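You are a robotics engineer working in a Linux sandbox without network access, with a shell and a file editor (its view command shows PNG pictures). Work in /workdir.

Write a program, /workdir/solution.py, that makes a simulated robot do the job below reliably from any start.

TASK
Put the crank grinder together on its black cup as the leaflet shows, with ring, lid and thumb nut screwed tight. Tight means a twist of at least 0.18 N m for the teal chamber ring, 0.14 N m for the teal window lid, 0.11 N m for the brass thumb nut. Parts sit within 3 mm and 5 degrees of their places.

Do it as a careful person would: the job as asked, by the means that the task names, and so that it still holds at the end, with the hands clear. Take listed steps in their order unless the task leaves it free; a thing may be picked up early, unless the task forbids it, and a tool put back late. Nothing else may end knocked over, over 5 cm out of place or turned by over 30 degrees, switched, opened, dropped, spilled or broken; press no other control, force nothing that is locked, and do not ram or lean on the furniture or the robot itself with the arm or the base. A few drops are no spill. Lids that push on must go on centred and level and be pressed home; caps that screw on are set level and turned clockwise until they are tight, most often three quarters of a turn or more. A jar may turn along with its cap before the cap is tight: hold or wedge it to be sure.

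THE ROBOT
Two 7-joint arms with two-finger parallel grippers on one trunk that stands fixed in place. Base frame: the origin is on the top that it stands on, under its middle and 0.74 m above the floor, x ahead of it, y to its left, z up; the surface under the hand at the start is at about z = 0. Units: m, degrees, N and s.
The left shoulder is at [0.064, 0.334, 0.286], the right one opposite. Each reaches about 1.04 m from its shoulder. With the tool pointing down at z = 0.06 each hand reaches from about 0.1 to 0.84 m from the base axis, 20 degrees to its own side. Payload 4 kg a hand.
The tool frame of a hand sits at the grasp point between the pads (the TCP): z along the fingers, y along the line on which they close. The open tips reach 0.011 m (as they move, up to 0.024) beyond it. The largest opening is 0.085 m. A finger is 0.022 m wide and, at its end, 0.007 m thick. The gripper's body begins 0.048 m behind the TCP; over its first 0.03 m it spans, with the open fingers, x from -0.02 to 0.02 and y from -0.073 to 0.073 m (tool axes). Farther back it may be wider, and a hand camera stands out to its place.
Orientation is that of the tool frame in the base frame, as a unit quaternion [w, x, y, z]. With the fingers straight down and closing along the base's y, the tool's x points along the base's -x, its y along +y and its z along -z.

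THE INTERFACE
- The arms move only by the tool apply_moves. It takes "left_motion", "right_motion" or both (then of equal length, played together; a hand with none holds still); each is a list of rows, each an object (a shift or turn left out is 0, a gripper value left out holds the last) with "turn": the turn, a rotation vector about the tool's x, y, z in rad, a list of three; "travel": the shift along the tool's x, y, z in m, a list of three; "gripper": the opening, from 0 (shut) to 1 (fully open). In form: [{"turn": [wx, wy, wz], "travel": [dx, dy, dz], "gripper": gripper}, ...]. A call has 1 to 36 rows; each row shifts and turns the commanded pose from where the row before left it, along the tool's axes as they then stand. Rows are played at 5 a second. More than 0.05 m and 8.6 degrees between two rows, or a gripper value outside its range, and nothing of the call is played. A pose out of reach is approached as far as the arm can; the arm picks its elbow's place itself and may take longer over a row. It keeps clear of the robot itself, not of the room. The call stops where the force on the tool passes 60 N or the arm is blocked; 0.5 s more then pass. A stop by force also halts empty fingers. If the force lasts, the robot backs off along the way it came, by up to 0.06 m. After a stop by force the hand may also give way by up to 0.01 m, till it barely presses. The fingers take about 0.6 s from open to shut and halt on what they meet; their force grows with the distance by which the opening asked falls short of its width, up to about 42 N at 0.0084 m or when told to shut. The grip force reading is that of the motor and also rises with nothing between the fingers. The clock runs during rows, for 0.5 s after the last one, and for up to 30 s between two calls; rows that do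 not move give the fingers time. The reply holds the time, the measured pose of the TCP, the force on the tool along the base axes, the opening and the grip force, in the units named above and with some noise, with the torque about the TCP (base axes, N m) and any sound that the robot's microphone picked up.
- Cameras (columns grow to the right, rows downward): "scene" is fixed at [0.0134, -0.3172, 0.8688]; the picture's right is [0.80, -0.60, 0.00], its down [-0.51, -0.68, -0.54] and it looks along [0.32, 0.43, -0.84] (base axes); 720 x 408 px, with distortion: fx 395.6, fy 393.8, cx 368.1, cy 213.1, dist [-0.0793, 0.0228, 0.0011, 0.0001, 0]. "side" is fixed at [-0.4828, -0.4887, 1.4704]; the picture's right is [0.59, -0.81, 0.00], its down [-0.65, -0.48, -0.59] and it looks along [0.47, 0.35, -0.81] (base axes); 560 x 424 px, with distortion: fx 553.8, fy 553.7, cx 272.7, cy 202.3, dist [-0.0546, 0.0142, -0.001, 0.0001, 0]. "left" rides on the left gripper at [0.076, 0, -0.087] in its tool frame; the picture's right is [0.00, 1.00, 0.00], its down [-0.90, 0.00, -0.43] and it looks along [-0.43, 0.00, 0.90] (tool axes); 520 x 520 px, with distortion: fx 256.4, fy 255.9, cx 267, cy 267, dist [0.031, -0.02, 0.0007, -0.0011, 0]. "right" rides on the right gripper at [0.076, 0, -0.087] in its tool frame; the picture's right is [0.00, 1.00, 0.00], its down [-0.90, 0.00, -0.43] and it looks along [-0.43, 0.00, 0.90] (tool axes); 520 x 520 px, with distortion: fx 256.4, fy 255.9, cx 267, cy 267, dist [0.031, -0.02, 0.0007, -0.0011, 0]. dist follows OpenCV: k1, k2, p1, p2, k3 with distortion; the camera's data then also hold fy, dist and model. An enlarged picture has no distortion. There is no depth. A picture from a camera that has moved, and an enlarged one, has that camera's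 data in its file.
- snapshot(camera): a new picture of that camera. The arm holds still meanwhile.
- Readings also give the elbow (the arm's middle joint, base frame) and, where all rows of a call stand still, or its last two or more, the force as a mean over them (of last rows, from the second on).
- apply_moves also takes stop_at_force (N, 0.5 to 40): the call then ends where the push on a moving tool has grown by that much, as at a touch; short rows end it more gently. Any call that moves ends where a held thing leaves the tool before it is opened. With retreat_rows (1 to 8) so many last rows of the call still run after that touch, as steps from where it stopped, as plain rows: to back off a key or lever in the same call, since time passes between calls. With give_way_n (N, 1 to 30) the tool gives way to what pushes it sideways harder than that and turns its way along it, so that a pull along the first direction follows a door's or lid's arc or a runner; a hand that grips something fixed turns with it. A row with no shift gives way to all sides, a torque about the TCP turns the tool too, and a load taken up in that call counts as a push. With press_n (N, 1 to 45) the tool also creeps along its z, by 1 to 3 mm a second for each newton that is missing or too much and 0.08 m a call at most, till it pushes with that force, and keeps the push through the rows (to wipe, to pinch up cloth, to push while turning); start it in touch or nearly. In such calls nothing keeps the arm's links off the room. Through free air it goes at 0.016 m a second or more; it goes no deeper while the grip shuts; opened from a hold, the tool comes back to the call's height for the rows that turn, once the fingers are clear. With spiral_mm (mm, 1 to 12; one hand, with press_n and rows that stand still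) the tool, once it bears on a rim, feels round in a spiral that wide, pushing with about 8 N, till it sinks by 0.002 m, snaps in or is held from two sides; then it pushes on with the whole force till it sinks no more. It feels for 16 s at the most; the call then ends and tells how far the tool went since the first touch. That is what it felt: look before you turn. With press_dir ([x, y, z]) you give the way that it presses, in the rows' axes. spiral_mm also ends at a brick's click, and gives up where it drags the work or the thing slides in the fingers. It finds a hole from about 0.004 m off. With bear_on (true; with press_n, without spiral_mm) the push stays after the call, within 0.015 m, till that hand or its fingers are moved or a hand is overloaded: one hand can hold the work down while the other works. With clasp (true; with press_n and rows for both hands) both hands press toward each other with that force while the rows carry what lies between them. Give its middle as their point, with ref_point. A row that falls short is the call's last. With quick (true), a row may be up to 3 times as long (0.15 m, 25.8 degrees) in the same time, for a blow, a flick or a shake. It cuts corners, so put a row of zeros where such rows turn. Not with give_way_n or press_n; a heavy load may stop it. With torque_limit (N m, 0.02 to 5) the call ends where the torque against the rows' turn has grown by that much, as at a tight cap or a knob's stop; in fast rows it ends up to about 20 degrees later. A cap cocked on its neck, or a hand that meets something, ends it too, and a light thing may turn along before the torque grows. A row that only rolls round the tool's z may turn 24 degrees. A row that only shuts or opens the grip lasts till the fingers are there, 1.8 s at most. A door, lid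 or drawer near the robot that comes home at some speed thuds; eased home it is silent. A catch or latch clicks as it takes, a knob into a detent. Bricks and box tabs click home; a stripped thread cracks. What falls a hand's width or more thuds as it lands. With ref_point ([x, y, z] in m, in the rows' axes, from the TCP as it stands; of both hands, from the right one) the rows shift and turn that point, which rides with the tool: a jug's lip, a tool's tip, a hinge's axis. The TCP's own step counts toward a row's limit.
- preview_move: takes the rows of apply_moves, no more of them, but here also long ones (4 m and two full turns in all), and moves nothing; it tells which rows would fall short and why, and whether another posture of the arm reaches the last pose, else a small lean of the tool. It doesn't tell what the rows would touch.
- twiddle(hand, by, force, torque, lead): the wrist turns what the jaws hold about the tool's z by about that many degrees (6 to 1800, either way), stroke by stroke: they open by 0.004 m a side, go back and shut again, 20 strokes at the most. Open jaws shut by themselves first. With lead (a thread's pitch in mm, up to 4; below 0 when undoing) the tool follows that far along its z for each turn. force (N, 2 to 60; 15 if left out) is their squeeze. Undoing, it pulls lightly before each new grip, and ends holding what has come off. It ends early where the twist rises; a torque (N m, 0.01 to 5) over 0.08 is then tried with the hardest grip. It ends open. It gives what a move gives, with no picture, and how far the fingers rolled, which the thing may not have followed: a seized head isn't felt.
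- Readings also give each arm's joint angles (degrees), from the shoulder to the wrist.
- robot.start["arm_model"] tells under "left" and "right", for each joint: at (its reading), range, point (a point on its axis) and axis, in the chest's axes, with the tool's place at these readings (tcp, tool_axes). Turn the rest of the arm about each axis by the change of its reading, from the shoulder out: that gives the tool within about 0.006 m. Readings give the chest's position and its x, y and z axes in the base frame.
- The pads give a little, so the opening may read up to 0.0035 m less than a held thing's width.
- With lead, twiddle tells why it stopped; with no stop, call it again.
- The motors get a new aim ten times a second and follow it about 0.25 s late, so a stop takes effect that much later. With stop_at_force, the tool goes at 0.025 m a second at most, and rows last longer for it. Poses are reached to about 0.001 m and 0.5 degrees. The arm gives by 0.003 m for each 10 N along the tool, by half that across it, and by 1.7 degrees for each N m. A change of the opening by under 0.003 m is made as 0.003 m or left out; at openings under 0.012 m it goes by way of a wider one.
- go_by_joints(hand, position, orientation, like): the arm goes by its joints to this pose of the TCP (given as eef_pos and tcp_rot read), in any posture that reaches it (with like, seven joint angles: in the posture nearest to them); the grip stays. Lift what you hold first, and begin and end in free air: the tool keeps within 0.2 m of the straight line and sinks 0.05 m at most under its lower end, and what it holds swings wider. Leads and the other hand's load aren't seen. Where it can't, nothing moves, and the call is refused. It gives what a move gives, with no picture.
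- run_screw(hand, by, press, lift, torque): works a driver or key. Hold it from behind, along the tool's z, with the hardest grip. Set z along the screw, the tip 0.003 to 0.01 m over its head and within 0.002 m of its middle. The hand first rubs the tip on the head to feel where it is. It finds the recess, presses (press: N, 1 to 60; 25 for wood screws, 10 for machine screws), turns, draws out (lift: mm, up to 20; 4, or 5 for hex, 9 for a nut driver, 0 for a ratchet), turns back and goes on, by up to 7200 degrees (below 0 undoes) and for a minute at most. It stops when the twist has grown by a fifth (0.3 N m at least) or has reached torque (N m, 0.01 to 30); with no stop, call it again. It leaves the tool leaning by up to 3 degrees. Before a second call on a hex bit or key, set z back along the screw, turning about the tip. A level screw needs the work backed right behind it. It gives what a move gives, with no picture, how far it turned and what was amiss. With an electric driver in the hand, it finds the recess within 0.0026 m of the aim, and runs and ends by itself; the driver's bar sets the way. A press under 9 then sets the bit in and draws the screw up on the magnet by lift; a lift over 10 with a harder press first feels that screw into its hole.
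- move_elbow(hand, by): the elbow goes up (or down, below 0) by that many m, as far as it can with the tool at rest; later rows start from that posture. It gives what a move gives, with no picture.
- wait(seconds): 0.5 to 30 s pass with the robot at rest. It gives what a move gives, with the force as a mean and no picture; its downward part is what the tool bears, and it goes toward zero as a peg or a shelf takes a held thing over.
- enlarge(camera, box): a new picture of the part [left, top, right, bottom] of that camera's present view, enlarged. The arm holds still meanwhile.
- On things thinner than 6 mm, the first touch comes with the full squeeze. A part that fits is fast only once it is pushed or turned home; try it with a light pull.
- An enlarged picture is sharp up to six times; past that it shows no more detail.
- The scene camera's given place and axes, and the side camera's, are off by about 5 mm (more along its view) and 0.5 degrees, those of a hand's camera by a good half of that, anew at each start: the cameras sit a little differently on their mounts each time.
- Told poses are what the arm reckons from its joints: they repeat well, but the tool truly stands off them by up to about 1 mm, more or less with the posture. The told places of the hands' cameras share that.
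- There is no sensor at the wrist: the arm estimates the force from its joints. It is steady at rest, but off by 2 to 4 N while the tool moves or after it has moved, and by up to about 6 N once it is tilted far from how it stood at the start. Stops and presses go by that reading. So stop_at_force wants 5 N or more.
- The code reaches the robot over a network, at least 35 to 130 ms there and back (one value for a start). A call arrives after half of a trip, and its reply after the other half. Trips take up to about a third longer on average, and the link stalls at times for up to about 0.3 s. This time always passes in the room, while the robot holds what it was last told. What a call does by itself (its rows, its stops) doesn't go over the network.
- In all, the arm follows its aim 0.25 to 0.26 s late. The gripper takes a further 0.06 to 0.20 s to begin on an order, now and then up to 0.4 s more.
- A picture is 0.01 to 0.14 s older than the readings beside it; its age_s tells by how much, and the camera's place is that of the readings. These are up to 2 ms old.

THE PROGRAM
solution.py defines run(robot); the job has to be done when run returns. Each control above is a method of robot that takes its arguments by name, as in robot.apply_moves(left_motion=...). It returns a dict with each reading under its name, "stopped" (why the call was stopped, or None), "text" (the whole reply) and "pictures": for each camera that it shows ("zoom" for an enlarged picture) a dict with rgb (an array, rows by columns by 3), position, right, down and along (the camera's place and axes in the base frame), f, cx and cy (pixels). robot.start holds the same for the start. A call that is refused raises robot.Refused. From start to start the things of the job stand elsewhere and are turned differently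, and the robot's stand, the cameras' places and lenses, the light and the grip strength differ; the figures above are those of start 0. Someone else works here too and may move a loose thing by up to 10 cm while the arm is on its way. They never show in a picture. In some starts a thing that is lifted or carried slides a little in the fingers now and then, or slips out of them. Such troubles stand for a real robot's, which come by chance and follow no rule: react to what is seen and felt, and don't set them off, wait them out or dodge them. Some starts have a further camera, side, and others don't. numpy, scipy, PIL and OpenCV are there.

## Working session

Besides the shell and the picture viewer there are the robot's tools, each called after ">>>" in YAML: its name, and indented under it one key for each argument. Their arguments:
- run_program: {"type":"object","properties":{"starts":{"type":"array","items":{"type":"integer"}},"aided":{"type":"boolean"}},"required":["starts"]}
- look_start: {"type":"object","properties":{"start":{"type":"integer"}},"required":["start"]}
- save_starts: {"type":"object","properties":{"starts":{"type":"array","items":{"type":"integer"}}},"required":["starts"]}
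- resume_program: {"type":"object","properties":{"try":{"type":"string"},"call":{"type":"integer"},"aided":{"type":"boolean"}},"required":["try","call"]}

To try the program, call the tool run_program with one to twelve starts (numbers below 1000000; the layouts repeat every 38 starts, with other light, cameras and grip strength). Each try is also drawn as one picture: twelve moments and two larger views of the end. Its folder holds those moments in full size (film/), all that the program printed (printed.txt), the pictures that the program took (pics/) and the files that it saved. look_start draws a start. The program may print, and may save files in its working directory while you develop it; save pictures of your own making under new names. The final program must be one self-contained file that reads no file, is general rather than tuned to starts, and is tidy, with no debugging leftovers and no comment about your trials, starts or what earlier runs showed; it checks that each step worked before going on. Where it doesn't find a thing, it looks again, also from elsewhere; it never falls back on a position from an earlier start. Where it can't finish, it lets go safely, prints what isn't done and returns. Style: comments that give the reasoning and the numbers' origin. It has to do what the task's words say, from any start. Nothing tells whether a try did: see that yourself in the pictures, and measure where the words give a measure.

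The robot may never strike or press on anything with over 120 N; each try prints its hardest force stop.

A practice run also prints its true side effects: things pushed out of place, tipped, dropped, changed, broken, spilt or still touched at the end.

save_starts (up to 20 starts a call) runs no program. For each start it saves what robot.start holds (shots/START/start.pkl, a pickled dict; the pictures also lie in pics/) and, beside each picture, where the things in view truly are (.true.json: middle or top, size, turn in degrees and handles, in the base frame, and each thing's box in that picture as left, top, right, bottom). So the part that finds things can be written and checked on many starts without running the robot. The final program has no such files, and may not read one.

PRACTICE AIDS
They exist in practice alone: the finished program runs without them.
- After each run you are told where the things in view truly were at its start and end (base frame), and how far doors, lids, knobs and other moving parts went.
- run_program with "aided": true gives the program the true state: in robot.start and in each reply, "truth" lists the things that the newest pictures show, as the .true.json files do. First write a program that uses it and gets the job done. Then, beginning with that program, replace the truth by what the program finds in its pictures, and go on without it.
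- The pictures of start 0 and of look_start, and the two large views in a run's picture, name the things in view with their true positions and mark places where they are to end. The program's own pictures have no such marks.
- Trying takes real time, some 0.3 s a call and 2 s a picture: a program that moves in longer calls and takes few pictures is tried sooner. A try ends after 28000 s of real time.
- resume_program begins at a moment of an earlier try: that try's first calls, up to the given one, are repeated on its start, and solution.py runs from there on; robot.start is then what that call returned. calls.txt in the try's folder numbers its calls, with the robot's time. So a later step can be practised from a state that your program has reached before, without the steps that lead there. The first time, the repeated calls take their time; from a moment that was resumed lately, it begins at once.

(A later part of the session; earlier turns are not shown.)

```bash
cd /workdir; cat src/e_view.py src/f_parts.py src/g_eyes.py
```

```text
# ---------------------------------------------------------------- pictures and outlines

class View:
    """A picture with its camera. For a hand camera, `tool` is the hand's pose and `mount` the
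    camera's error on it: a shift (m) and a turn (rad), both in the tool's axes."""

    def __init__(self, picture, tool=None, mount=None):
        self.picture, self.tool = picture, tool
        self.rgb = np.asarray(picture["rgb"])
        self.size = vec(*self.rgb.shape[1::-1])
        self.focal = vec(picture["f"], picture.get("fy", picture["f"]))
        self.middle = vec(picture["cx"], picture["cy"])
        self.dist = picture.get("dist")
        self.remount(np.zeros(6) if mount is None else mount)

    def remount(self, mount):
        tool = np.eye(3) if self.tool is None else axes_of(self.tool)
        self.origin = self.picture["position"] + tool @ mount[:3]
        self.axes = rotation(tool @ mount[3:]) @ np.array([self.picture[k] for k in ("right", "down", "along")]).T

    def project(self, points):
        local = (points - self.origin) @ self.axes
        xy = local[..., :2] / np.maximum(local[..., 2:], 1e-3)
        if self.dist is not None:
            k1, k2, p1, p2, k3 = self.dist
            x, y = xy[..., 0], xy[..., 1]
            # Beyond the picture's corners the lens polynomial would fold back into the picture.
            r2 = np.minimum(x * x + y * y, 2.5)
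            xy = xy * (1 + r2 * (k1 + r2 * (k2 + r2 * k3)))[..., None] + np.stack(
                [2 * p1 * x * y + p2 * (r2 + 2 * x * x), p1 * (r2 + 2 * y * y) + 2 * p2 * x * y], -1)
        return xy * self.focal + self.middle

    def shows(self, pixels, border=0):
        return ((pixels >= border) & (pixels <= self.size - 1 - border)).all(-1)

    def scale(self, point):
        """Pixels to a metre at that point."""
        return self.focal[0] / ((point - self.origin) @ self.axes[:, 2])


def sample(image, pixels):
    return cv2.remap(image, pixels.astype(np.float32), None, cv2.INTER_LINEAR, borderMode=cv2.BORDER_REPLICATE)


class Spot(namedtuple("Spot", "point axes")):
    """Where a part is: the middle of its underside, and its axes (z up when it stands upright)."""

    def moved(self, change):
        return Spot(self.point + change[:3], rotation(change[3:]) @ self.axes)

    def place(self, local):
        return self.point + local @ self.axes.T

    def within(self, pose):
        """The same spot in the frame of a tool pose."""
        tool = axes_of(pose)
        return Spot((self.point - pose[:3]) @ tool, tool.T @ self.axes)

    def carried(self, pose):
        """The reverse of `within`."""
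        tool = axes_of(pose)
        return Spot(pose[:3] + tool @ self.point, tool @ self.axes)

    def variants(self, heights=(0,), turns=((0, 0, 0),)):
        """The spot raised by each of the heights and turned by each rotation vector (degrees)."""
        return [self.moved(np.r_[height * UP, np.radians(turn)]) for height in heights for turn in turns]

    def level(self, point, yaw):
        """For a spot in the tool frame: the tool pose that carries it upright to the point."""
        axis = DOWN @ self.axes[:, 2]
        hinge = np.cross(axis, UP)
        lean = hinge * np.arctan2(norm(hinge), axis[2]) / max(norm(hinge), 1e-12)
        return turned(np.r_[point - rotation(lean) @ DOWN @ self.point, 0.0, np.degrees(lean[:2])], point, yaw)

    @property
    def tilt(self):
        return np.degrees(np.arccos(np.clip(self.axes[2, 2], -1, 1)))

    @property
    def yaw(self):
        return heading(self.axes[:, 0])


def standing(point, yaw=0.0):
    return Spot(np.array(point, float), spin(yaw))


class Shape:
    """The edges of a part and the solids that can hide them, in mm from the middle of its underside.
    circles: (radius, z[, x]); lines: (x, y, z, x, y, z); tubes: (inner, outer, low, high[, x]);
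    walls: (radius, low, high[, x]), which show an edge where the sight grazes them."""

    def __init__(self, circles=(), tubes=(), lines=(), walls=()):
        edges = []
        for radius, z, *x in circles:
            around = np.linspace(0, 360, int(24 + 3 * radius), endpoint=False)
            edges.append(np.c_[radius * toward(around) + vec(sum(x), 0, z), toward(around + 90), 0 * toward(around)])
        straights = [(vec(*line[:3]), vec(*line[3:]), vec(0, 0, 0), 1.5) for line in lines]
        straights += [(radius * out + vec(sum(x), 0, low), radius * out + vec(sum(x), 0, high), out, 0.7)
                      for radius, low, high, *x in walls for out in toward(np.arange(0, 360, 10.0))]
        for a, b, out, density in straights:
            points = np.linspace(a, b, int(3 + density * norm(b - a)))[1:-1]
            edges.append(np.c_[points, np.tile(np.r_[(b - a) / norm(b - a), out], (len(points), 1))])
        points, self.tangents, self.outward = np.hsplit(np.concatenate(edges), 3)
        self.points = points * MM
        self.tubes = np.array([list(tube) + [0] * (5 - len(tube)) for tube in tubes]).reshape(-1, 5) * MM

    def visible(self, view, spot, gap=None):
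        """The indices of the edge points that neither the part itself nor the fingers (at this gap) hide."""
        sight = (view.origin - spot.point) @ spot.axes - self.points
        grazed = np.abs((sight * self.outward).sum(1)) <= np.sin(np.radians(5)) * norm(sight[:, :2])
        index = np.flatnonzero(grazed & view.shows(view.project(spot.place(self.points)), 3))
        rays = self.points[index, None] + (sight / norm(sight)[:, None])[index, None] * np.arange(0.7, 56, 0.7)[:, None] * MM
        hidden = np.zeros(rays.shape[:2], bool)
        for inner, outer, low, high, x in self.tubes:
            square = (rays[..., 0] - x) ** 2 + rays[..., 1] ** 2
            hidden |= (square >= inner ** 2) & (square < outer ** 2) & (rays[..., 2] > low) & (rays[..., 2] < high)
        if gap is not None:
            x, y, z = np.moveaxis((spot.place(rays) - view.tool[:3]) @ axes_of(view.tool), -1, 0)
            hidden |= (np.abs(x) < 0.012) & (np.abs(np.abs(y) - gap / 2 - 0.007) < 0.0077) & (z < reach(gap) + MM)
        return index[~hidden.any(1)]


class Tracer:
    """Lays a shape's edges on the edges in one picture."""

    def __init__(self, view, shape, gap=None):
        self.view, self.shape, self.gap = view, shape, gap
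        # A logarithm makes the faint edges of black parts count like those of bright ones.
        self.image = cv2.GaussianBlur(np.log(view.rgb.astype(np.float32) + 20), (0, 0), 1.0)

    def outline(self, spot):
        """The visible edge points: their indices, pixels, and normals in the picture."""
        index = self.shape.visible(self.view, spot, self.gap)
        if len(index) < 12:
            raise Trouble("the part is out of the picture")
        points = self.shape.points[index]
        pixels = self.view.project(spot.place(points))
        along = self.view.project(spot.place(points + 0.1 * MM * self.shape.tangents[index])) - pixels
        return index, pixels, along[:, ::-1] * vec(1, -1) / norm(along)[:, None]

    def profiles(self, spot, width):
        """The outline, and for each of its points the picture's edge strength along its normal, a pixel apart."""
        index, pixels, normals = self.outline(spot)
        across = pixels[:, None] + np.arange(-width - 1, width + 2)[:, None] * normals[:, None]
        values = sum(sample(self.image, across + k * normals[:, None, ::-1] * vec(-1, 1)) for k in (-2, 0, 2)) / 3
        return index, pixels, normals, norm(values[:, 2:] - values[:, :-2]) / 2

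    def search(self, spot, radius):
        """The level shift, up to `radius`, that puts most of the part's edges on edges, and its score."""
        scale = self.view.scale(spot.point)
        width = int(radius * scale * 1.1) + 2
        index, pixels, normals, strength = self.profiles(spot, width)
        strength = np.minimum(strength, 0.12) ** 0.5
        steps = np.arange(-radius, radius, 1.5 / scale)
        grid = np.stack(np.meshgrid(steps, steps), -1).reshape(-1, 2)
        grid = grid[norm(grid) <= radius]
        points = spot.place(self.shape.points[index])
        slopes = np.array([((self.view.project(points + MM * axis) - pixels) * normals).sum(1) / MM for axis in np.eye(3)[:2]])
        columns = np.clip(np.rint(grid @ slopes).astype(int) + width, 0, 2 * width)
        score = strength[np.arange(len(index)), columns].mean(1)
        return Spot(spot.point + np.r_[grid[score.argmax()], 0], spot.axes), score.max()

    def sweep(self, spots, radius):
        """A coarse search for many spots, in cells of 1 mm: for each its best score and the line
        of sight on which it then lies."""
        cell, span = self.view.scale(spots[0].point) * MM, int(radius / MM)
        image = cv2.GaussianBlur(self.image, (0, 0), 0.3 * cell)
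        dy, dx = np.gradient(image, axis=(0, 1))
        edges = np.array([np.minimum(norm(dx * x + dy * y) * cell, 0.25) for x, y, _ in toward(np.arange(0, 180, 22.5))])
        # Texture has edges of all directions: only what one direction has over the others counts.
        edges = np.sqrt(np.maximum(edges - 0.7 * edges.mean(0), 0))
        edges = np.array([cv2.resize(cv2.GaussianBlur(edge, (0, 0), 0.6 * cell), None, fx=1 / cell, fy=1 / cell) for edge in edges])
        windows = sliding_window_view(np.pad(edges, ((0, 0), (span, span + 2), (span, span + 2))), (2 * span + 1,) * 2, (1, 2))
        scores, sights = [], []
        for spot in spots:
            _, pixels, normals = self.outline(spot)
            columns, rows = (pixels / cell).astype(int).T
            score = windows[np.rint(heading(normals) / 22.5).astype(int) % 8, rows, columns].mean(0)
            shift = (vec(*np.unravel_index(score.argmax(), score.shape))[::-1] - span) * cell
            scores.append(score.max())
            sights.append(self.view.axes @ np.r_[(self.view.project(spot.point) + shift - self.view.middle) / self.view.focal, 1])
        return np.array(scores), np.array(sights) / norm(np.array(sights))[:, None]

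    def match(self, spot, width):
        """Pairs each edge point with the strongest picture edge near it, to a part of a pixel."""
        index, pixels, normals, strength = self.profiles(spot, int(2 * width) + 1)
        left, mid, right = strength[:, :-2], strength[:, 1:-1], strength[:, 2:]
        offsets = np.arange(mid.shape[1]) - mid.shape[1] // 2
        peaks = np.where((mid > left) & (mid >= right) & (mid > 0.012), mid ** 0.5, 0) * np.exp(-0.5 * (offsets / width) ** 2)
        pick = np.arange(len(index)), peaks.argmax(1)
        found = peaks[pick] > 0
        a, b, c = left[pick][found], mid[pick][found], right[pick][found]
        offset = offsets[pick[1]][found] + 0.5 * (a - c) / (a - 2 * b + c)
        self.seen, self.index, self.normals = len(index), index[found], normals[found]
        self.targets = pixels[found] + offset[:, None] * self.normals
        self.weights = np.minimum(b / 0.05, 1.0) ** 0.5

    def misses(self, spot):
        return ((self.view.project(spot.place(self.shape.points[self.index])) - self.targets) * self.normals).sum(1)

    def support(self, spot):
        """The share of the visible edge points that lie on a picture edge."""
        self.match(spot, 1.5)
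        return (self.weights * (np.abs(self.misses(spot)) < 1.3)).sum() / self.seen


def solve(residuals, spread):
    """Robust least squares for a change whose entries are expected within `spread` (0: fixed)."""
    spread = np.array(spread, float)
    free = np.eye(len(spread))[spread > 0] * spread
    x = np.zeros(len(free))
    # The first round takes all points alike; later ones discount those that lie far off.
    for scale in (30.0, 2.0, 1.0, 1.0, 1.0):
        misses = residuals(x @ free)
        jac = np.array([residuals((x + 0.01 * unit) @ free) - misses for unit in np.eye(len(x))]).T / 0.01
        # Edge points err in runs, not one by one: ten of them count as one good to half a pixel.
        weights = 0.4 / (1 + (misses / scale) ** 2)
        x = x - np.linalg.solve(jac.T @ (weights[:, None] * jac) + np.eye(len(x)), jac.T @ (weights * misses) + x)
    return x @ free


def refine(tracer, start, spread, widths=(5, 3, 2, 1.5)):
    """The spot near `start` (within `spread`: shift in m, turn in rad) that fits the picture best."""
    spot = start
    for width in widths:
        tracer.match(spot, width)
        spot = start.moved(solve(lambda change: tracer.weights * tracer.misses(start.moved(change)), spread))
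    return spot


# ---------------------------------------------------------------- the parts

def square(half, z):
    corners = [(half, half), (-half, half), (-half, -half), (half, -half)]
    return [(*a, z, *b, z) for a, b in zip(corners, corners[1:] + corners[:1])]


# Where the pads go on a part (m), how far apart they then are, and whether it is round there.
Grip = namedtuple("Grip", "point width round")


def grip_at(z, width, x=0.0, is_round=True):
    return Grip(vec(x, 0, z) * MM, width * MM, is_round)


class Part:
    """Sizes in mm, measured on enlarged pictures. patch: least and greatest breadth of its patch of
    colour, and that patch's height; grip: for putting it on; spare: the grip for a part that lies
    over; seat: height of its underside in the finished grinder; bulk: drums (x, radius, height)
    that cover it; thread: its length and pitch; top: the edges by which it is measured when it
    stands; rest: its other edges."""

    def __init__(self, name, colour, patch, grip, spare, seat, bulk, top, rest, thread=(0, 0)):
        self.name, self.colour, self.patch = name, colour, np.array(patch) * MM
        self.grip, self.spare, self.width, self.seat = grip, spare, grip.width, seat * MM
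        self.thread, self.pitch = np.array(thread) * MM
        around = toward(np.arange(0, 360, 45.0))
        self.drums = np.array([[vec(x, 0, z) + radius * out for z in (0, height) for out in around] for x, radius, height in bulk]) * MM
        self.height = self.drums[..., 2].max()
        self.middle = vec(spare.point[0], 0, self.patch[2])
        self.shape = Shape(**top)
        self.whole = Shape(**{kind: top.get(kind, []) + rest.get(kind, []) for kind in ("circles", "tubes", "lines", "walls")})

    def top(self, spot):
        return spot.place(self.drums)[..., 2].max()

    def obstacles(self, spot):
        return [drum(rims.mean(0), norm((rims - rims.mean(0))[:, :2]).max(), rims[:, 2].max()) for rims in spot.place(self.drums)]

    def balls(self, spot):
        """Balls of 6 mm radius just inside the part's rims, which are what could strike something."""
        inward = self.drums.mean(1, keepdims=True) - self.drums
        centres = self.drums + 0.006 * (np.sign(inward) * UP + inward * LEVEL / norm(inward * LEVEL)[..., None])
        return np.insert(spot.place(centres.reshape(-1, 3)), 3, 0.006, axis=1)

    def resting(self, axes, point):
        """The spot with these axes whose middle is over the point and whose lowest edge is level with it."""
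        return Spot(point - np.r_[(axes @ self.middle)[:2], (self.whole.points @ axes[2]).min()], axes)


# The crank's knob: its distance from the shaft and its thickness.
CRANK_ARM, KNOB_WIDTH = 0.0421, 0.015
CUP = Part("cup", "black", (42, 80, 11), grip_at(9, 56), grip_at(8, 56), 0, [(0, 28, 21)],
           dict(circles=[(28, 15.5), (21.97, 20.35), (22.8, 21.2), (24, 21.3), (24.9, 20.2)],
                tubes=[(22.1, 27.8, 0, 15.3), (22.1, 24.7, 0, 20.1)]),
           dict(circles=[(28, 0.9), (27.1, 0)], tubes=[(0, 26.8, 0.2, 2)], walls=[(28, 1, 15.5)]))
SCREEN = Part("screen", "yellow", (36, 66, 8), grip_at(11.5, 49), grip_at(8, 49), 17.2, [(0, 24.5, 12.4)],
              dict(circles=[(24.55, 11.7), (23.8, 12.5), (18.42, 12)], tubes=[(18.5, 24.4, 4, 11.6)]),
              dict(circles=[(24.55, 4), (21.7, 0), (18.42, 0)], tubes=[(18.5, 21.5, 0.2, 4), (0, 18.5, 2, 3)], walls=[(24.55, 4, 11.7)]))
RING = Part("ring", "teal", (42, 80, 17), grip_at(18, 56), grip_at(14, 56), 16.2, [(0, 28, 33)],
            dict(circles=[(27.95, 27.5), (21.95, 32.3), (22.8, 33.1), (24, 33.2), (24.7, 32)],
                 tubes=[(22.1, 27.8, 0, 27.3), (22.1, 24.6, 0, 31.9)]),
            dict(circles=[(28, 0.5), (25.3, 0)], walls=[(28, 1, 27.5)]), thread=(3.4, 1.5))
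PLATE = Part("plate", "red", (36, 66, 10), grip_at(12, 49), grip_at(10, 49), 45.3, [(0, 24.5, 16)],
             dict(circles=[(24.55, 15.25), (22.28, 15.35), (22.9, 16.1), (23.85, 16.2), (1.5, 14.6)], tubes=[(22.4, 24.4, 4, 15.2)]),
             dict(circles=[(24.55, 4), (21.7, 0), (18.42, 0)], tubes=[(18.5, 21.5, 0.2, 4), (0, 22.4, 4.2, 6)], walls=[(24.55, 4, 15.2)]))
ROTOR = Part("rotor", "purple", (28, 58, 9), grip_at(20, 12), grip_at(9, 43), 52.5, [(0, 21.5, 11), (0, 6, 41)],
             dict(circles=[(21.55, 10.5), (6.05, 21.3), (2, 41.2), (3, 39.9)],
                  tubes=[(0, 21.4, 7, 10.4), (0, 5.9, 0, 21.2), (0, 4.5, 0, 30), (0, 2.9, 0, 39.8)]),
             dict(circles=[(21.55, 7), (4, 0)], walls=[(6.05, 11, 21.3), (3, 30, 39.9)]))
LID = Part("lid", "teal", (42, 80, 13), grip_at(13, 56), grip_at(11, 56), 44.8, [(0, 28, 22.5)],
           dict(circles=[(28, 21.4), (27.1, 22.5), (22.4, 22.5), (9.65, 22.5), (6.62, 22.6)], tubes=[(22.5, 27.8, 0, 21.3)]),
           dict(circles=[(28, 0.5), (25.3, 0)], walls=[(28, 1, 21.4)]), thread=(2.9, 1.5))
CRANK = Part("crank", "black", (7, 28, 20), grip_at(7.5, 18, is_round=False), grip_at(20, 15, 42.1), 74.5,
             [(0, 12, 8), (21, 9, 8), (42, 9, 30.5)],
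             dict(circles=[(7.48, 28.15, 42.1), (5.53, 30.5, 42.1)], tubes=[(0, 7.3, 8, 28, 42.1)],
                  lines=square(8.93, 7.7) + square(4.4, 7.7) + [(10, y, 7.35, 46, y, 7.35) for y in (-6.8, 6.8)]),
             dict(lines=square(8.93, 0), walls=[(7.48, 8, 28.15, 42.1)]))
NUT = Part("nut", "yellow", (10, 30, 7), grip_at(11, 20), grip_at(6, 20), 82.3, [(0, 10, 12)],
           dict(circles=[(9.45, 12), (10, 11.1), (3.45, 11.45)], tubes=[(3.6, 9.8, 0, 11)]),
           dict(circles=[(9.45, 0), (10, 0.9), (3.45, 0.55)], walls=[(10, 1, 11)]), thread=(5.8, 1))
# The order of the leaflet's eight steps.
ORDER = (CUP, SCREEN, RING, PLATE, ROTOR, LID, CRANK, NUT)
# The rotor's 8 mm square, which the crank's hole has to meet.
SHAFT = Shape(lines=square(4, 29.9) + square(4, 22), tubes=[(0, 3, 0, 40.5), (0, 3.9, 0, 29)])
# A part that leans by less than this counts as standing; a loose crank on its square hangs by 10 degrees.
STANDING = 14.0


def attitudes(part):
    """Axes for the ways in which a part can lie, some 9 degrees apart. A round part may have any tilt.
    The crank stands or leans, lies on either side, or rests upside down on its knob and hub."""
    if part is CRANK:
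        turns = [(x, y) for x in (-15, 0, 15) for y in (-30, -15, 0, 15)] + [(-90, 0), (90, 0), (0, 150)]
        return [spin(yaw) @ rotation(np.radians([x, y, 0])) for x, y in turns for yaw in np.arange(0, 360, 8.0)]
    return [spin(yaw) @ rotation([0, tilt, 0]) for tilt in np.linspace(0, np.pi, 21)
            for yaw in np.linspace(0, 360, int(1 + 40 * np.sin(tilt)), endpoint=False)]


# ---------------------------------------------------------------- measuring from close by

# How far a hand camera may sit off its told place (m) and turn (rad), in the tool's axes.
MOUNT_SPREAD = (0.003, 0.003, 0.006, 0.007, 0.007, 0.007)
# A part's outline laid on the part has 80 % and more of its points on edges, elsewhere 60 % at most.
SEEN = 0.66
# On a part that lies over, shadows and a low angle of view cost some of the edges.
GLIMPSED = 0.5
Fit = namedtuple("Fit", "spot support tracer")


class Eyes:
    """The hand cameras, with what has been learnt about how they sit on their hands."""

    def __init__(self, rig):
        self.rig = rig
        self.first = {hand: View(rig.robot.start["pictures"][hand], rig.pose(hand)) for hand in HANDS}
        self.mounts = {}

    def zoom(self, hand, points, margin):
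        """An enlarged picture of the points, with a margin (m) round them."""
        first = self.first[hand]
        seen = Spot(points.mean(0), np.eye(3)).within(self.rig.pose(hand)).carried(first.tool)
        pixels = first.project(seen.place(points - points.mean(0)))
        middle = (pixels.min(0) + pixels.max(0)) / 2
        if not first.shows(middle):
            raise Trouble("the place is out of the camera's view")
        # Enlarging more than six times shows no more detail.
        size = max(np.ptp(pixels, axis=0).max() / 2 + margin * first.scale(seen.point), first.size[0] / 12)
        box = np.clip(np.r_[middle - size, middle + size], 0, np.tile(first.size, 2))
        picture = self.rig.call("enlarge", camera=hand, box=[int(v) for v in box])["pictures"]["zoom"]
        return View(picture, self.rig.pose(hand), self.mounts.get(hand))

    def fit(self, hand, part, guesses, radius, spread):
        """Takes a picture and finds the part within `radius` of one of the guessed spots."""
        shape = part.shape if min(guess.tilt for guess in guesses) < 40 else part.whole
        points = np.concatenate([guess.place(shape.points[::5]) for guess in guesses])
        return find(Tracer(self.zoom(hand, points, radius + 0.003), shape, self.rig.gap(hand)), guesses, radius, spread)

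    def calibrate(self, hand, fits):
        """Finds the camera's mount from fits of one round part that stands on the table, seen from
        several sides. Each view may be off by 0.15 mm of its own, as the arm's readings are."""
        spots, _, tracers = zip(*fits)
        middle = standing(np.mean([spot.point for spot in spots], 0) * LEVEL)

        def arrange(x):
            for tracer in tracers:
                tracer.view.remount(x[:6])
            return [standing(middle.point + np.r_[x[6:8], 0] + own) for own in x[8:].reshape(-1, 3)]

        spread = MOUNT_SPREAD + (0.005, 0.005) + (0.00015,) * 3 * len(tracers)
        for width in (2, 2, 1.5):
            for tracer, spot in zip(tracers, spots):
                tracer.match(spot, width)
            x = solve(lambda x: np.concatenate([t.weights * t.misses(spot) for t, spot in zip(tracers, arrange(x))]), spread)
            spots = arrange(x)
        if min(tracer.support(spot) for tracer, spot in zip(tracers, spots)) < SEEN:
            raise Trouble("the views of the part disagree")
        self.mounts[hand] = x[:6]
        self.first[hand].remount(x[:6])


def find(tracer, guesses, radius, spread):
    found = sorted((tracer.search(guess, radius) for guess in guesses), key=lambda pair: -pair[1])
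    spots = [refine(tracer, spot, spread) for spot, _ in found[:3]]
    return max((Fit(spot, tracer.support(spot), tracer) for spot in spots), key=lambda fit: fit.support)


def find_lying(part, views, point, radius):
    """Finds a part however it lies, near a point on what bears it, in pictures from several sides."""
    tracers = [Tracer(view, part.whole) for view in views]
    guesses = [part.resting(axes, point) for axes in attitudes(part)]
    scores, sights = zip(*(tracer.sweep(guesses, radius) for tracer in tracers))
    # A round part's own turn makes no difference, so its z axis alone tells two guesses apart.
    directions = np.array([guess.axes[:, 0 if part is CRANK else 2:].ravel() for guess in guesses])
    scores, fits = np.sum(scores, 0), []
    for _ in range(6):
        best = scores.argmax()
        scores[norm(directions - directions[best]) < 0.3] = -np.inf
        # The part lies where the lines of sight come nearest to each other.
        across = [np.eye(3) - np.outer(sight[best], sight[best]) for sight in sights]
        guess = Spot(np.linalg.solve(sum(across) + 1e-3 * np.eye(3), sum(a @ view.origin for a, view in zip(across, views))
                                     + 1e-3 * guesses[best].point), guesses[best].axes)
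        spots = [refine(tracer, guess, (0.002,) * 3 + (0.08,) * 3, (8, 5, 3, 2, 1.5)) for tracer in tracers]
        supports = [tracer.support(spot) for tracer, spot in zip(tracers, spots)]
        fits.append(Fit(spots[np.argmax(supports)], np.mean(supports), tracers[np.argmax(supports)]))
    return max(fits, key=lambda fit: fit.support)
```

```bash
cd /workdir; cat src/h_survey.py src/i_bench.py
```

```text
# ---------------------------------------------------------------- finding things from afar

# The table is charted in cells of 2 mm, as far as the arms can reach down on it.
CELL = 0.002
CHART = np.stack(np.meshgrid(np.arange(-0.36, 0.86, CELL), np.arange(-0.8, 0.8, CELL), [0.0], indexing="ij"), -1)[:, :, 0]

# The coloured drawings on the leaflet: mm to the left of its middle, and up from its foot.
DRAWINGS = {"black": [(163, 194), (137, 261), (62, 97), (-106, 103), (-71, 33), (-188, 69)],
            "yellow": [(81, 233), (-24, 130), (7, 101), (-71, 113), (-150, 69)],
            "teal": [(1, 214), (-25, 261), (162, 78), (-71, 66), (162, 42), (88, 44), (7, 43), (-79, 176), (-160, 172)],
            "red": [(-80, 226), (-106, 261)], "purple": [(-160, 219)]}
CARTON_HEIGHT = 0.09


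class Overview:
    """A wide picture sorted by colour. `arms` are obstacles for the arms as they then stood."""

    def __init__(self, view, arms):
        self.view, self.arms = view, arms
        image = np.log(cv2.GaussianBlur(view.rgb.astype(np.float32), (0, 0), 0.7) + 4)
        # Colours count relative to the table's, which takes out the light and the camera's cast.
        near = CHART[::5, ::5][(np.abs(CHART[::5, ::5] - vec(0.25, 0, 0)) < vec(0.3, 0.45, 1)).all(-1)]
        pixels, covered = self.place(near)
        table = sample(image, pixels[covered][None])[0] if covered.sum() > 50 else image.reshape(-1, 3)
        r, g, b = np.moveaxis(image - np.median(table, 0), -1, 0)
        masks = {"teal": (g - r > 0.3) & (b - g < 0.4), "red": r - g > 0.7, "purple": (b - g > 0.55) & (r - g > 0.1),
                 "yellow": (g - b > 0.3) & (np.abs(r - g) < 0.4),
                 "black": (np.maximum(np.maximum(r, g), b) < -0.8) & (np.abs(r - g) < 0.3) & (np.abs(g - b) < 0.45),
                 "carton": (r - b > 0.2) & (r - b < 1.0) & (r - g > 0.03) & (r - g < 0.45) & (r > -0.7)}
        self.masks = {colour: mask.astype(np.float32) for colour, mask in masks.items()}

    def place(self, points):
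        """The pixels of the points, and which are in the picture. The open fingers begin at 58 %
        of a hand camera's height."""
        pixels = self.view.project(points)
        last = self.view.size[1] * (1.0 if self.view.tool is None else 0.58)
        return pixels, self.view.shows(pixels) & (pixels[..., 1] < last)

    def chart(self, colour, height):
        """The colour's mask laid out on the level at that height, and where the picture covers it."""
        pixels, covered = self.place(CHART + height * UP)
        return (sample(self.masks[colour], pixels) > 0.5) & covered, covered

    def sees(self, point, furniture):
        """Whether a part's breadth about the point is in the picture and in plain sight."""
        points = point + 0.02 * toward(np.arange(0, 360, 90.0))
        lines = points + np.linspace(0, 1, 60)[:, None, None] * (self.view.origin - points)
        return self.place(points)[1].all() and all(thing(lines).min() > 0 for thing in furniture + self.arms)

    def patches(self, part, furniture, floor=0.0):
        """Middles of the patches in plain sight that have the colour and breadth of the part, for
        a part that stands at the height `floor`."""
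        height = floor + part.patch[2]
        mask = cv2.morphologyEx(self.chart(part.colour, height)[0].astype(np.uint8), cv2.MORPH_CLOSE, np.ones((3, 3)))
        found = []
        for outline in cv2.findContours(mask, cv2.RETR_EXTERNAL, cv2.CHAIN_APPROX_SIMPLE)[0]:
            (column, row), sides, _ = cv2.minAreaRect(outline)
            short, long = (np.sort(sides) + 1) * CELL
            point = CHART[0, 0] + CELL * vec(row, column, 0)
            # A slanting view draws a patch out by up to the part's height.
            if part.patch[0] < short < part.patch[1] and long < part.patch[1] + floor + part.height:
                if self.sees(point + height * UP, furniture):
                    found.append(point)
        return np.array(found).reshape(-1, 3)


def find_leaflet(overviews):
    """The easel whose drawings fall on their colours in most pictures, and how many do."""
    def score(feet, yaw, blurred):
        total = np.zeros(len(feet))
        slope = np.sin(BOARD_LEAN) * toward(yaw) + np.cos(BOARD_LEAN) * UP
        for overview, masks in zip(overviews, blurred):
            facing = (feet - overview.view.origin) @ np.cross(slope, toward(yaw + 90.0)) < -0.05
            for colour, places in DRAWINGS.items():
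                pixels, covered = overview.place(feet[:, None] + MM * np.array(places) @ np.array([toward(yaw + 90.0), slope]))
                total += (sample(masks[colour], pixels) * covered).sum(1) * facing
        return total

    foot, yaw = vec(0.45, 0, 0), 0.0
    for blur, span, step, turns in ((2, vec(0.4, 0.6), 0.012, np.arange(-100, 101, 4.0)),
                                    (4, vec(0.02, 0.02), 0.002, np.arange(-6, 6.1, 0.75))):
        blurred = [{colour: cv2.GaussianBlur(o.masks[colour], (0, 0), blur) for colour in DRAWINGS} for o in overviews]
        feet = foot + np.stack(np.meshgrid(*(np.arange(-s, s, step) for s in span), [0.0]), -1).reshape(-1, 3)
        scores = np.array([score(feet, yaw + turn, blurred) for turn in turns])
        i, j = np.unravel_index(scores.argmax(), scores.shape)
        foot, yaw = feet[j], yaw + turns[i]
    return foot, yaw, scores.max()


def find_cartons(overviews, furniture):
    """Centre, yaw and size of boxes round the cells that have a carton's colour, at the height
    of its top, in most of the pictures that see them."""
    votes, voters = np.zeros((2,) + CHART.shape[:2])
    coarse = CHART[4::8, 4::8] + CARTON_HEIGHT * UP
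    for overview in overviews:
        mask, covered = overview.chart("carton", CARTON_HEIGHT)
        lines = coarse + np.linspace(0, 0.8, 16)[:, None, None, None] * (overview.view.origin - coarse)
        free = np.min([thing(lines).min(0) for thing in furniture + overview.arms], 0)
        covered &= cv2.resize(free, CHART.shape[1::-1]) > 0.01
        votes, voters = votes + (mask & covered), voters + covered
    mask = ((votes > 0.7 * voters) & (CHART[..., 0] < 0.7)).astype(np.uint8)
    # Specks go first; then the 48 mm tape, which bright light bleaches, is bridged.
    for operation, cells in ((cv2.MORPH_OPEN, 9), (cv2.MORPH_CLOSE, 31)):
        mask = cv2.morphologyEx(mask, operation, np.ones((cells, cells)))
    boxes = []
    for outline in cv2.findContours(mask, cv2.RETR_EXTERNAL, cv2.CHAIN_APPROX_SIMPLE)[0]:
        (column, row), (width, depth), angle = cv2.minAreaRect(outline)
        if width * depth * CELL ** 2 > 0.006:
            boxes.append((CHART[0, 0] + vec(row * CELL, column * CELL, CARTON_HEIGHT / 2), -angle, (depth * CELL, width * CELL, CARTON_HEIGHT)))
    return boxes


def candidates(part, overviews, furniture, floor=0.0):
    """Places of the part's patches, best first: those on which the pictures agree."""
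    patches = [overview.patches(part, furniture, floor) for overview in overviews]
    rated = []
    for point in np.concatenate(patches):
        near = [found[norm(found - point) < 0.022] for found in patches]
        middle = np.concatenate(near).mean(0)
        against = sum(len(found) == 0 and o.sees(middle + (floor + part.patch[2]) * UP, furniture) for found, o in zip(near, overviews))
        rated.append((sum(len(found) > 0 for found in near) - 0.7 * against, middle))
    places = []
    for _, point in sorted(rated, key=lambda pair: -pair[0]):
        if all(norm(point - place) > 0.025 for place in places):
            places.append(point)
    return places


# ---------------------------------------------------------------- keeping track of the table

# An idle hand waits high up at its own side, with its camera on the middle of the table.
PARK = {hand: pose_at(vec(0.3, 0.46 * side, 0.4), 70 * side, -15) for hand, side in SIDE.items()}
# Lookouts for the left hand (x, y, yaw, pitch), mirrored for the right. Together the first four
# see all that the arms can reach; the others see behind the arms' feet, the trunk and the cartons.
LOOKOUTS = (((0.36, 0.46, 0, -20), (0.27, 0.15, 0, -15), (0.33, 0.12, 0, 20), (0.36, 0.46, 0, 15)),
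            ((0.2, 0.62, 60, -15), (0.5, 0.3, 0, 0), (0.42, 0.0, -30, -5), (0.1, 0.1, -90, 0)))
CAMERA = vec(0.076, 0, -0.087)
# Finger tips and carried parts pass at this height: just over the tallest loose part (41 mm).
OVERHEAD = 0.048


def leeway(part, rise=0.001, tilt=0.0):
    """How far a fit may stray from its guess: shifts in m, turns in rad. Only the crank has a yaw."""
    return 0.002, 0.002, rise, tilt, tilt, 0.05 * (part is CRANK)


class Bench:
    """What stands where, and the looking that keeps this up to date."""

    def __init__(self, robot):
        self.rig = Rig(robot)
        self.eyes = Eyes(self.rig)
        # Until the furniture is found, all space up to the leaflet's top counts as taken.
        self.furniture = [lambda p: p[..., 2] - BOARD_LENGTH * np.cos(BOARD_LEAN) - 0.01]
        self.explored = False
        self.spots = {}    # part: where it was last seen
        self.built = []    # the parts of the stack, from the cup up
        self.held = {}     # hand: the part in it, and its spot in the tool frame

    @property
    def site(self):
        return self.spots[CUP].point * LEVEL

    @property
    def marker(self):
        """The topmost broad part of the stack, by which the stack is seen."""
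        return [part for part in self.built if part not in (CRANK, NUT)][-1]

    def obstacles(self, parts):
        return self.furniture + [thing for part in parts for thing in part.obstacles(self.spots[part])]

    def others(self, *but):
        return [part for part in self.spots if part not in but]

    def load(self, hand):
        return self.held[hand][0].balls(self.held[hand][1]) if hand in self.held else None

    def record(self, part, spot):
        """Notes where a part is; a part of the stack takes the whole stack with it."""
        if part in self.built:
            for other in self.built:
                old = self.spots[other]
                self.spots[other] = Spot(np.r_[spot.point[:2], old.point[2]], old.axes)
        self.spots[part] = spot

    def convincing(self, fit, part):
        """On the stack the crank hides a quarter of the lid's edges, and the nut as much of the crank's."""
        covered = part in (LID, CRANK) and ORDER[ORDER.index(part) + 1] in self.built
        return fit.support >= SEEN * (0.75 if covered else 1.0)

    def parked(self, hand):
        return norm(self.rig.pose(hand)[:3] - PARK[hand][:3]) < 0.015

    def park(self, hand):
        rig, obstacles = self.rig, self.obstacles(self.spots)
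        if self.parked(hand):
            return
        arrived = rig.joints(hand)[5] > 0 and rig.travel(hand, PARK[hand], obstacles)
        # Rows let the elbow wander sideways; a move by joints puts it back on top.
        if not (arrived and abs(rig.joints(hand)[2]) < 25) and not rig.leap(hand, PARK[hand], obstacles) and not arrived:
            raise Trouble(f"the {hand} arm finds no way out")

    def sight(self, poses, point, but=None):
        """A penalty for poses from which furniture, the robot or the stack would hide the point."""
        cameras = poses[:, :3] + axes_of(poses) @ CAMERA
        lines = point + np.linspace(0.15, 1, 8)[:, None, None] * (cameras - point)
        things = self.obstacles([part for part in self.built if part is not but]) + self.rig.body
        return 300 * np.minimum(np.min([thing(lines).min(0) for thing in things], 0) - 0.025, 0)

    def go(self, hands, poses, gap, parts, bonus=0.0, alone=True, flip=False):
        """Of rows of poses (row, pose, 6), picks the best that one of the hands can go through
        clear of the parts, and brings that hand to the row's first pose. Returns hand and row."""
        rig, obstacles = self.rig, self.obstacles(parts)
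        marks = np.array([rig.rate(hand, poses, gap, obstacles, self.load(hand), flip) - self.parked(hand) for hand in hands]) + bonus
        for attempt in range(8):
            which, row = np.unravel_index(marks.argmax(), marks.shape)
            if marks[which, row] == -np.inf:
                break
            hand, load, goal = hands[which], self.load(hands[which]), poses[row, 0]
            if alone:
                self.park(OTHER[hand])
            # A load passes over the loose parts; it need not keep its distance from them too.
            way = self.obstacles(self.spots if load is None else self.built)
            if not flip and rig.travel(hand, goal, way, load, list(poses[row, 1:])):
                return hand, row
            if load is None and rig.leap(hand, goal, way, flip) and rig.travel(hand, goal, way, load, list(poses[row, 1:])):
                return hand, row
            marks[which, norm(wrap(poses[:, 0, 3:] - goal[3:])) < 22] = -np.inf
        raise Trouble("no arm finds a clear way there")

    def look_at(self, point, distance, but=None, earlier=()):
        """Points a hand's fingers at the point from about that distance, with its camera 12 cm
        from where the earlier views were taken if it can. Returns the hand."""
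        choices = np.array([(yaw, pitch, more) for yaw in range(0, 360, 20) for pitch in (0, -25, 25) for more in (0, 0.08)], float)
        poses = np.array([backed(pose_at(point, yaw, pitch), distance + more) for yaw, pitch, more in choices])
        bonus = self.sight(poses, point, but) - np.abs(choices[:, 1]) / 10 - 30 * choices[:, 2]
        for view in earlier:
            bonus += 100 * np.minimum(norm((poses[:, :3] + axes_of(poses) @ CAMERA - view.origin)[:, :2]) - 0.12, 0)
        return self.go(HANDS, poses[:, None], FULL_GAP, self.spots, bonus)[0]

    def overview(self, hand):
        picture = self.rig.call("snapshot", camera=hand)["pictures"][hand]
        return Overview(View(picture, self.rig.pose(hand), self.eyes.mounts.get(hand)), self.rig.limbs(hand))

    def survey(self, lookouts):
        """Overviews from those of the lookouts that the arms can get to."""
        overviews = []
        for hand in sorted(HANDS, key=self.parked):
            self.park(OTHER[hand])
            for x, y, yaw, pitch in lookouts:
                if self.rig.travel(hand, pose_at(vec(x, y * SIDE[hand], 0.4), yaw * SIDE[hand], pitch), self.furniture):
                    overviews.append(self.overview(hand))
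        return overviews

    def explore(self):
        """Finds the furniture, calibrates the hand cameras and finds the eight parts."""
        overviews = [Overview(View(self.rig.robot.start["pictures"]["scene"]), self.rig.limbs())]
        for hand in HANDS:
            self.rig.shift(hand, max(0.315 - self.rig.pose(hand)[2], 0) * UP, 0.03)
        # The hand that is farther out on its own side leaves first, so that their ways don't cross.
        for hand in sorted(HANDS, key=lambda hand: -SIDE[hand] * self.rig.pose(hand)[1]):
            self.park(hand)
        for lookouts in LOOKOUTS:
            overviews += self.survey(lookouts)
            foot, yaw, matches = find_leaflet(overviews)
            if matches > 16:
                break
        else:
            raise Trouble("the leaflet was not found")
        self.furniture = [easel(foot - 0.004 * toward(yaw), yaw)]
        self.furniture += [block(*box) for box in find_cartons(overviews, self.furniture + self.rig.body)]
        for hand in sorted(HANDS, key=self.parked):
            if hand not in self.eyes.mounts:
                self.calibrate(hand, overviews)
        for part in ORDER:
            self.locate(part, overviews)
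        self.explored = True

    def calibrate(self, hand, overviews):
        """Views a broad round part from both sides, from straight above and from higher up."""
        stations = ((-100, 0.075, 0), (0, 0.07, 0.07), (0, 0.135, 0), (100, 0.075, 0))
        choices = []
        for part in (CUP, RING, LID, PLATE):
            for point in candidates(part, overviews, self.furniture + self.rig.body)[:2 if part.colour == "teal" else 1]:
                yaws = heading(point - self.rig.arms[hand].shoulder) + vec(0, -30, 30, -60, 60)
                poses = np.array([[pose_at(point + height * UP - back * toward(yaw + turn), yaw + turn)
                                   for turn, height, back in stations] for yaw in yaws])
                marks = self.rig.rate(hand, poses, FULL_GAP, self.furniture) - 0.1 * np.arange(len(yaws))
                # The camera serves best where it was calibrated: in front of the robot.
                choices.append((marks.max() - 20 * norm(point - vec(0.3, 0, 0)), part, point, poses[marks.argmax()]))
        for _, part, point, poses in sorted(choices, key=lambda choice: -choice[0]):
            try:
                fits = []
                for pose in poses:
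                    self.go([hand], pose[None, None], FULL_GAP, [])
                    guesses = standing(point).variants(np.arange(-0.014, 0.0141, 0.002))
                    fits.append(self.eyes.fit(hand, part, guesses, 0.01 if fits else 0.018, leeway(part, 0.003)))
                    if fits[-1].support < SEEN:
                        raise Trouble(f"this is not the {part.name}")
                    point = fits[-1].spot.point * LEVEL
                return self.eyes.calibrate(hand, fits)
            except Trouble as trouble:
                print(f"Calibrating on the {part.name} failed: {trouble}.")
        raise Trouble(f"the {hand} camera could not be calibrated")

    def inspect(self, part, point):
        """Looks closely at a patch of the part's colour; True if it is the part."""
        floor = self.spots[part].point[2] if part in self.built else 0.0
        point = point + floor * UP
        hand = self.look_at(point + part.patch[2] * UP, 0.1, but=part)
        # The crank's patch is its knob, and its arm may point any way from there.
        guesses = [standing(point - CRANK_ARM * toward(yaw), yaw) for yaw in np.arange(0, 360, 6.0)] if part is CRANK else [standing(point)]
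        fit = self.eyes.fit(hand, part, guesses, 0.012 if part in (CRANK, NUT) else 0.018, leeway(part))
        if self.convincing(fit, part):
            self.record(part, standing(np.r_[fit.spot.point[:2], floor], fit.spot.yaw))
            return True
        return False

    def searches(self, near):
        """Ever wider sets of overviews: round a place, then of the whole table, then from elsewhere."""
        if near is not None:
            try:
                yield [self.overview(self.look_at(near * LEVEL + 0.12 * UP, 0.18))]
            except Trouble:
                pass
        for lookouts in LOOKOUTS:
            yield self.survey(lookouts)

    def locate(self, part, overviews=None, near=None):
        """Finds a part, or the stack by its marker, trying the patches nearest to `near` first."""
        floor = self.spots[part].point[2] if part in self.built else 0.0
        if part not in self.built:
            self.spots.pop(part, None)
        taken = self.others(*self.built) if part in self.built else self.others()
        for overviews in chain([overviews] if overviews else [], self.searches(near)):
            places = [point for point in candidates(part, overviews, self.furniture + self.rig.body, floor)
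                      if all(norm((point - self.spots[other].point)[:2]) > 0.025 for other in taken)]
            for point in sorted(places[:4], key=lambda point: near is not None and norm((point - near)[:2]) > 0.15):
                try:
                    if self.inspect(part, point):
                        return
                except Trouble as trouble:
                    print(f"A look for the {part.name} failed: {trouble}.")
        raise Trouble(f"the {part.name} was not found")

    def refresh(self):
        """Finds those loose parts anew whose place the parked hands' cameras show empty."""
        for hand in HANDS:
            self.park(hand)
        overviews = [self.overview(hand) for hand in HANDS]
        hiding = self.obstacles(self.built) + self.rig.body
        for part in self.others(*self.built):
            point = self.spots[part].place(vec(CRANK_ARM * (part is CRANK), 0, 0))
            seeing = [overview for overview in overviews if overview.sees(point + part.patch[2] * UP, hiding)]
            if seeing and not any((norm(overview.patches(part, hiding) - point) < 0.015).any() for overview in seeing):
                self.locate(part, overviews, point)
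```

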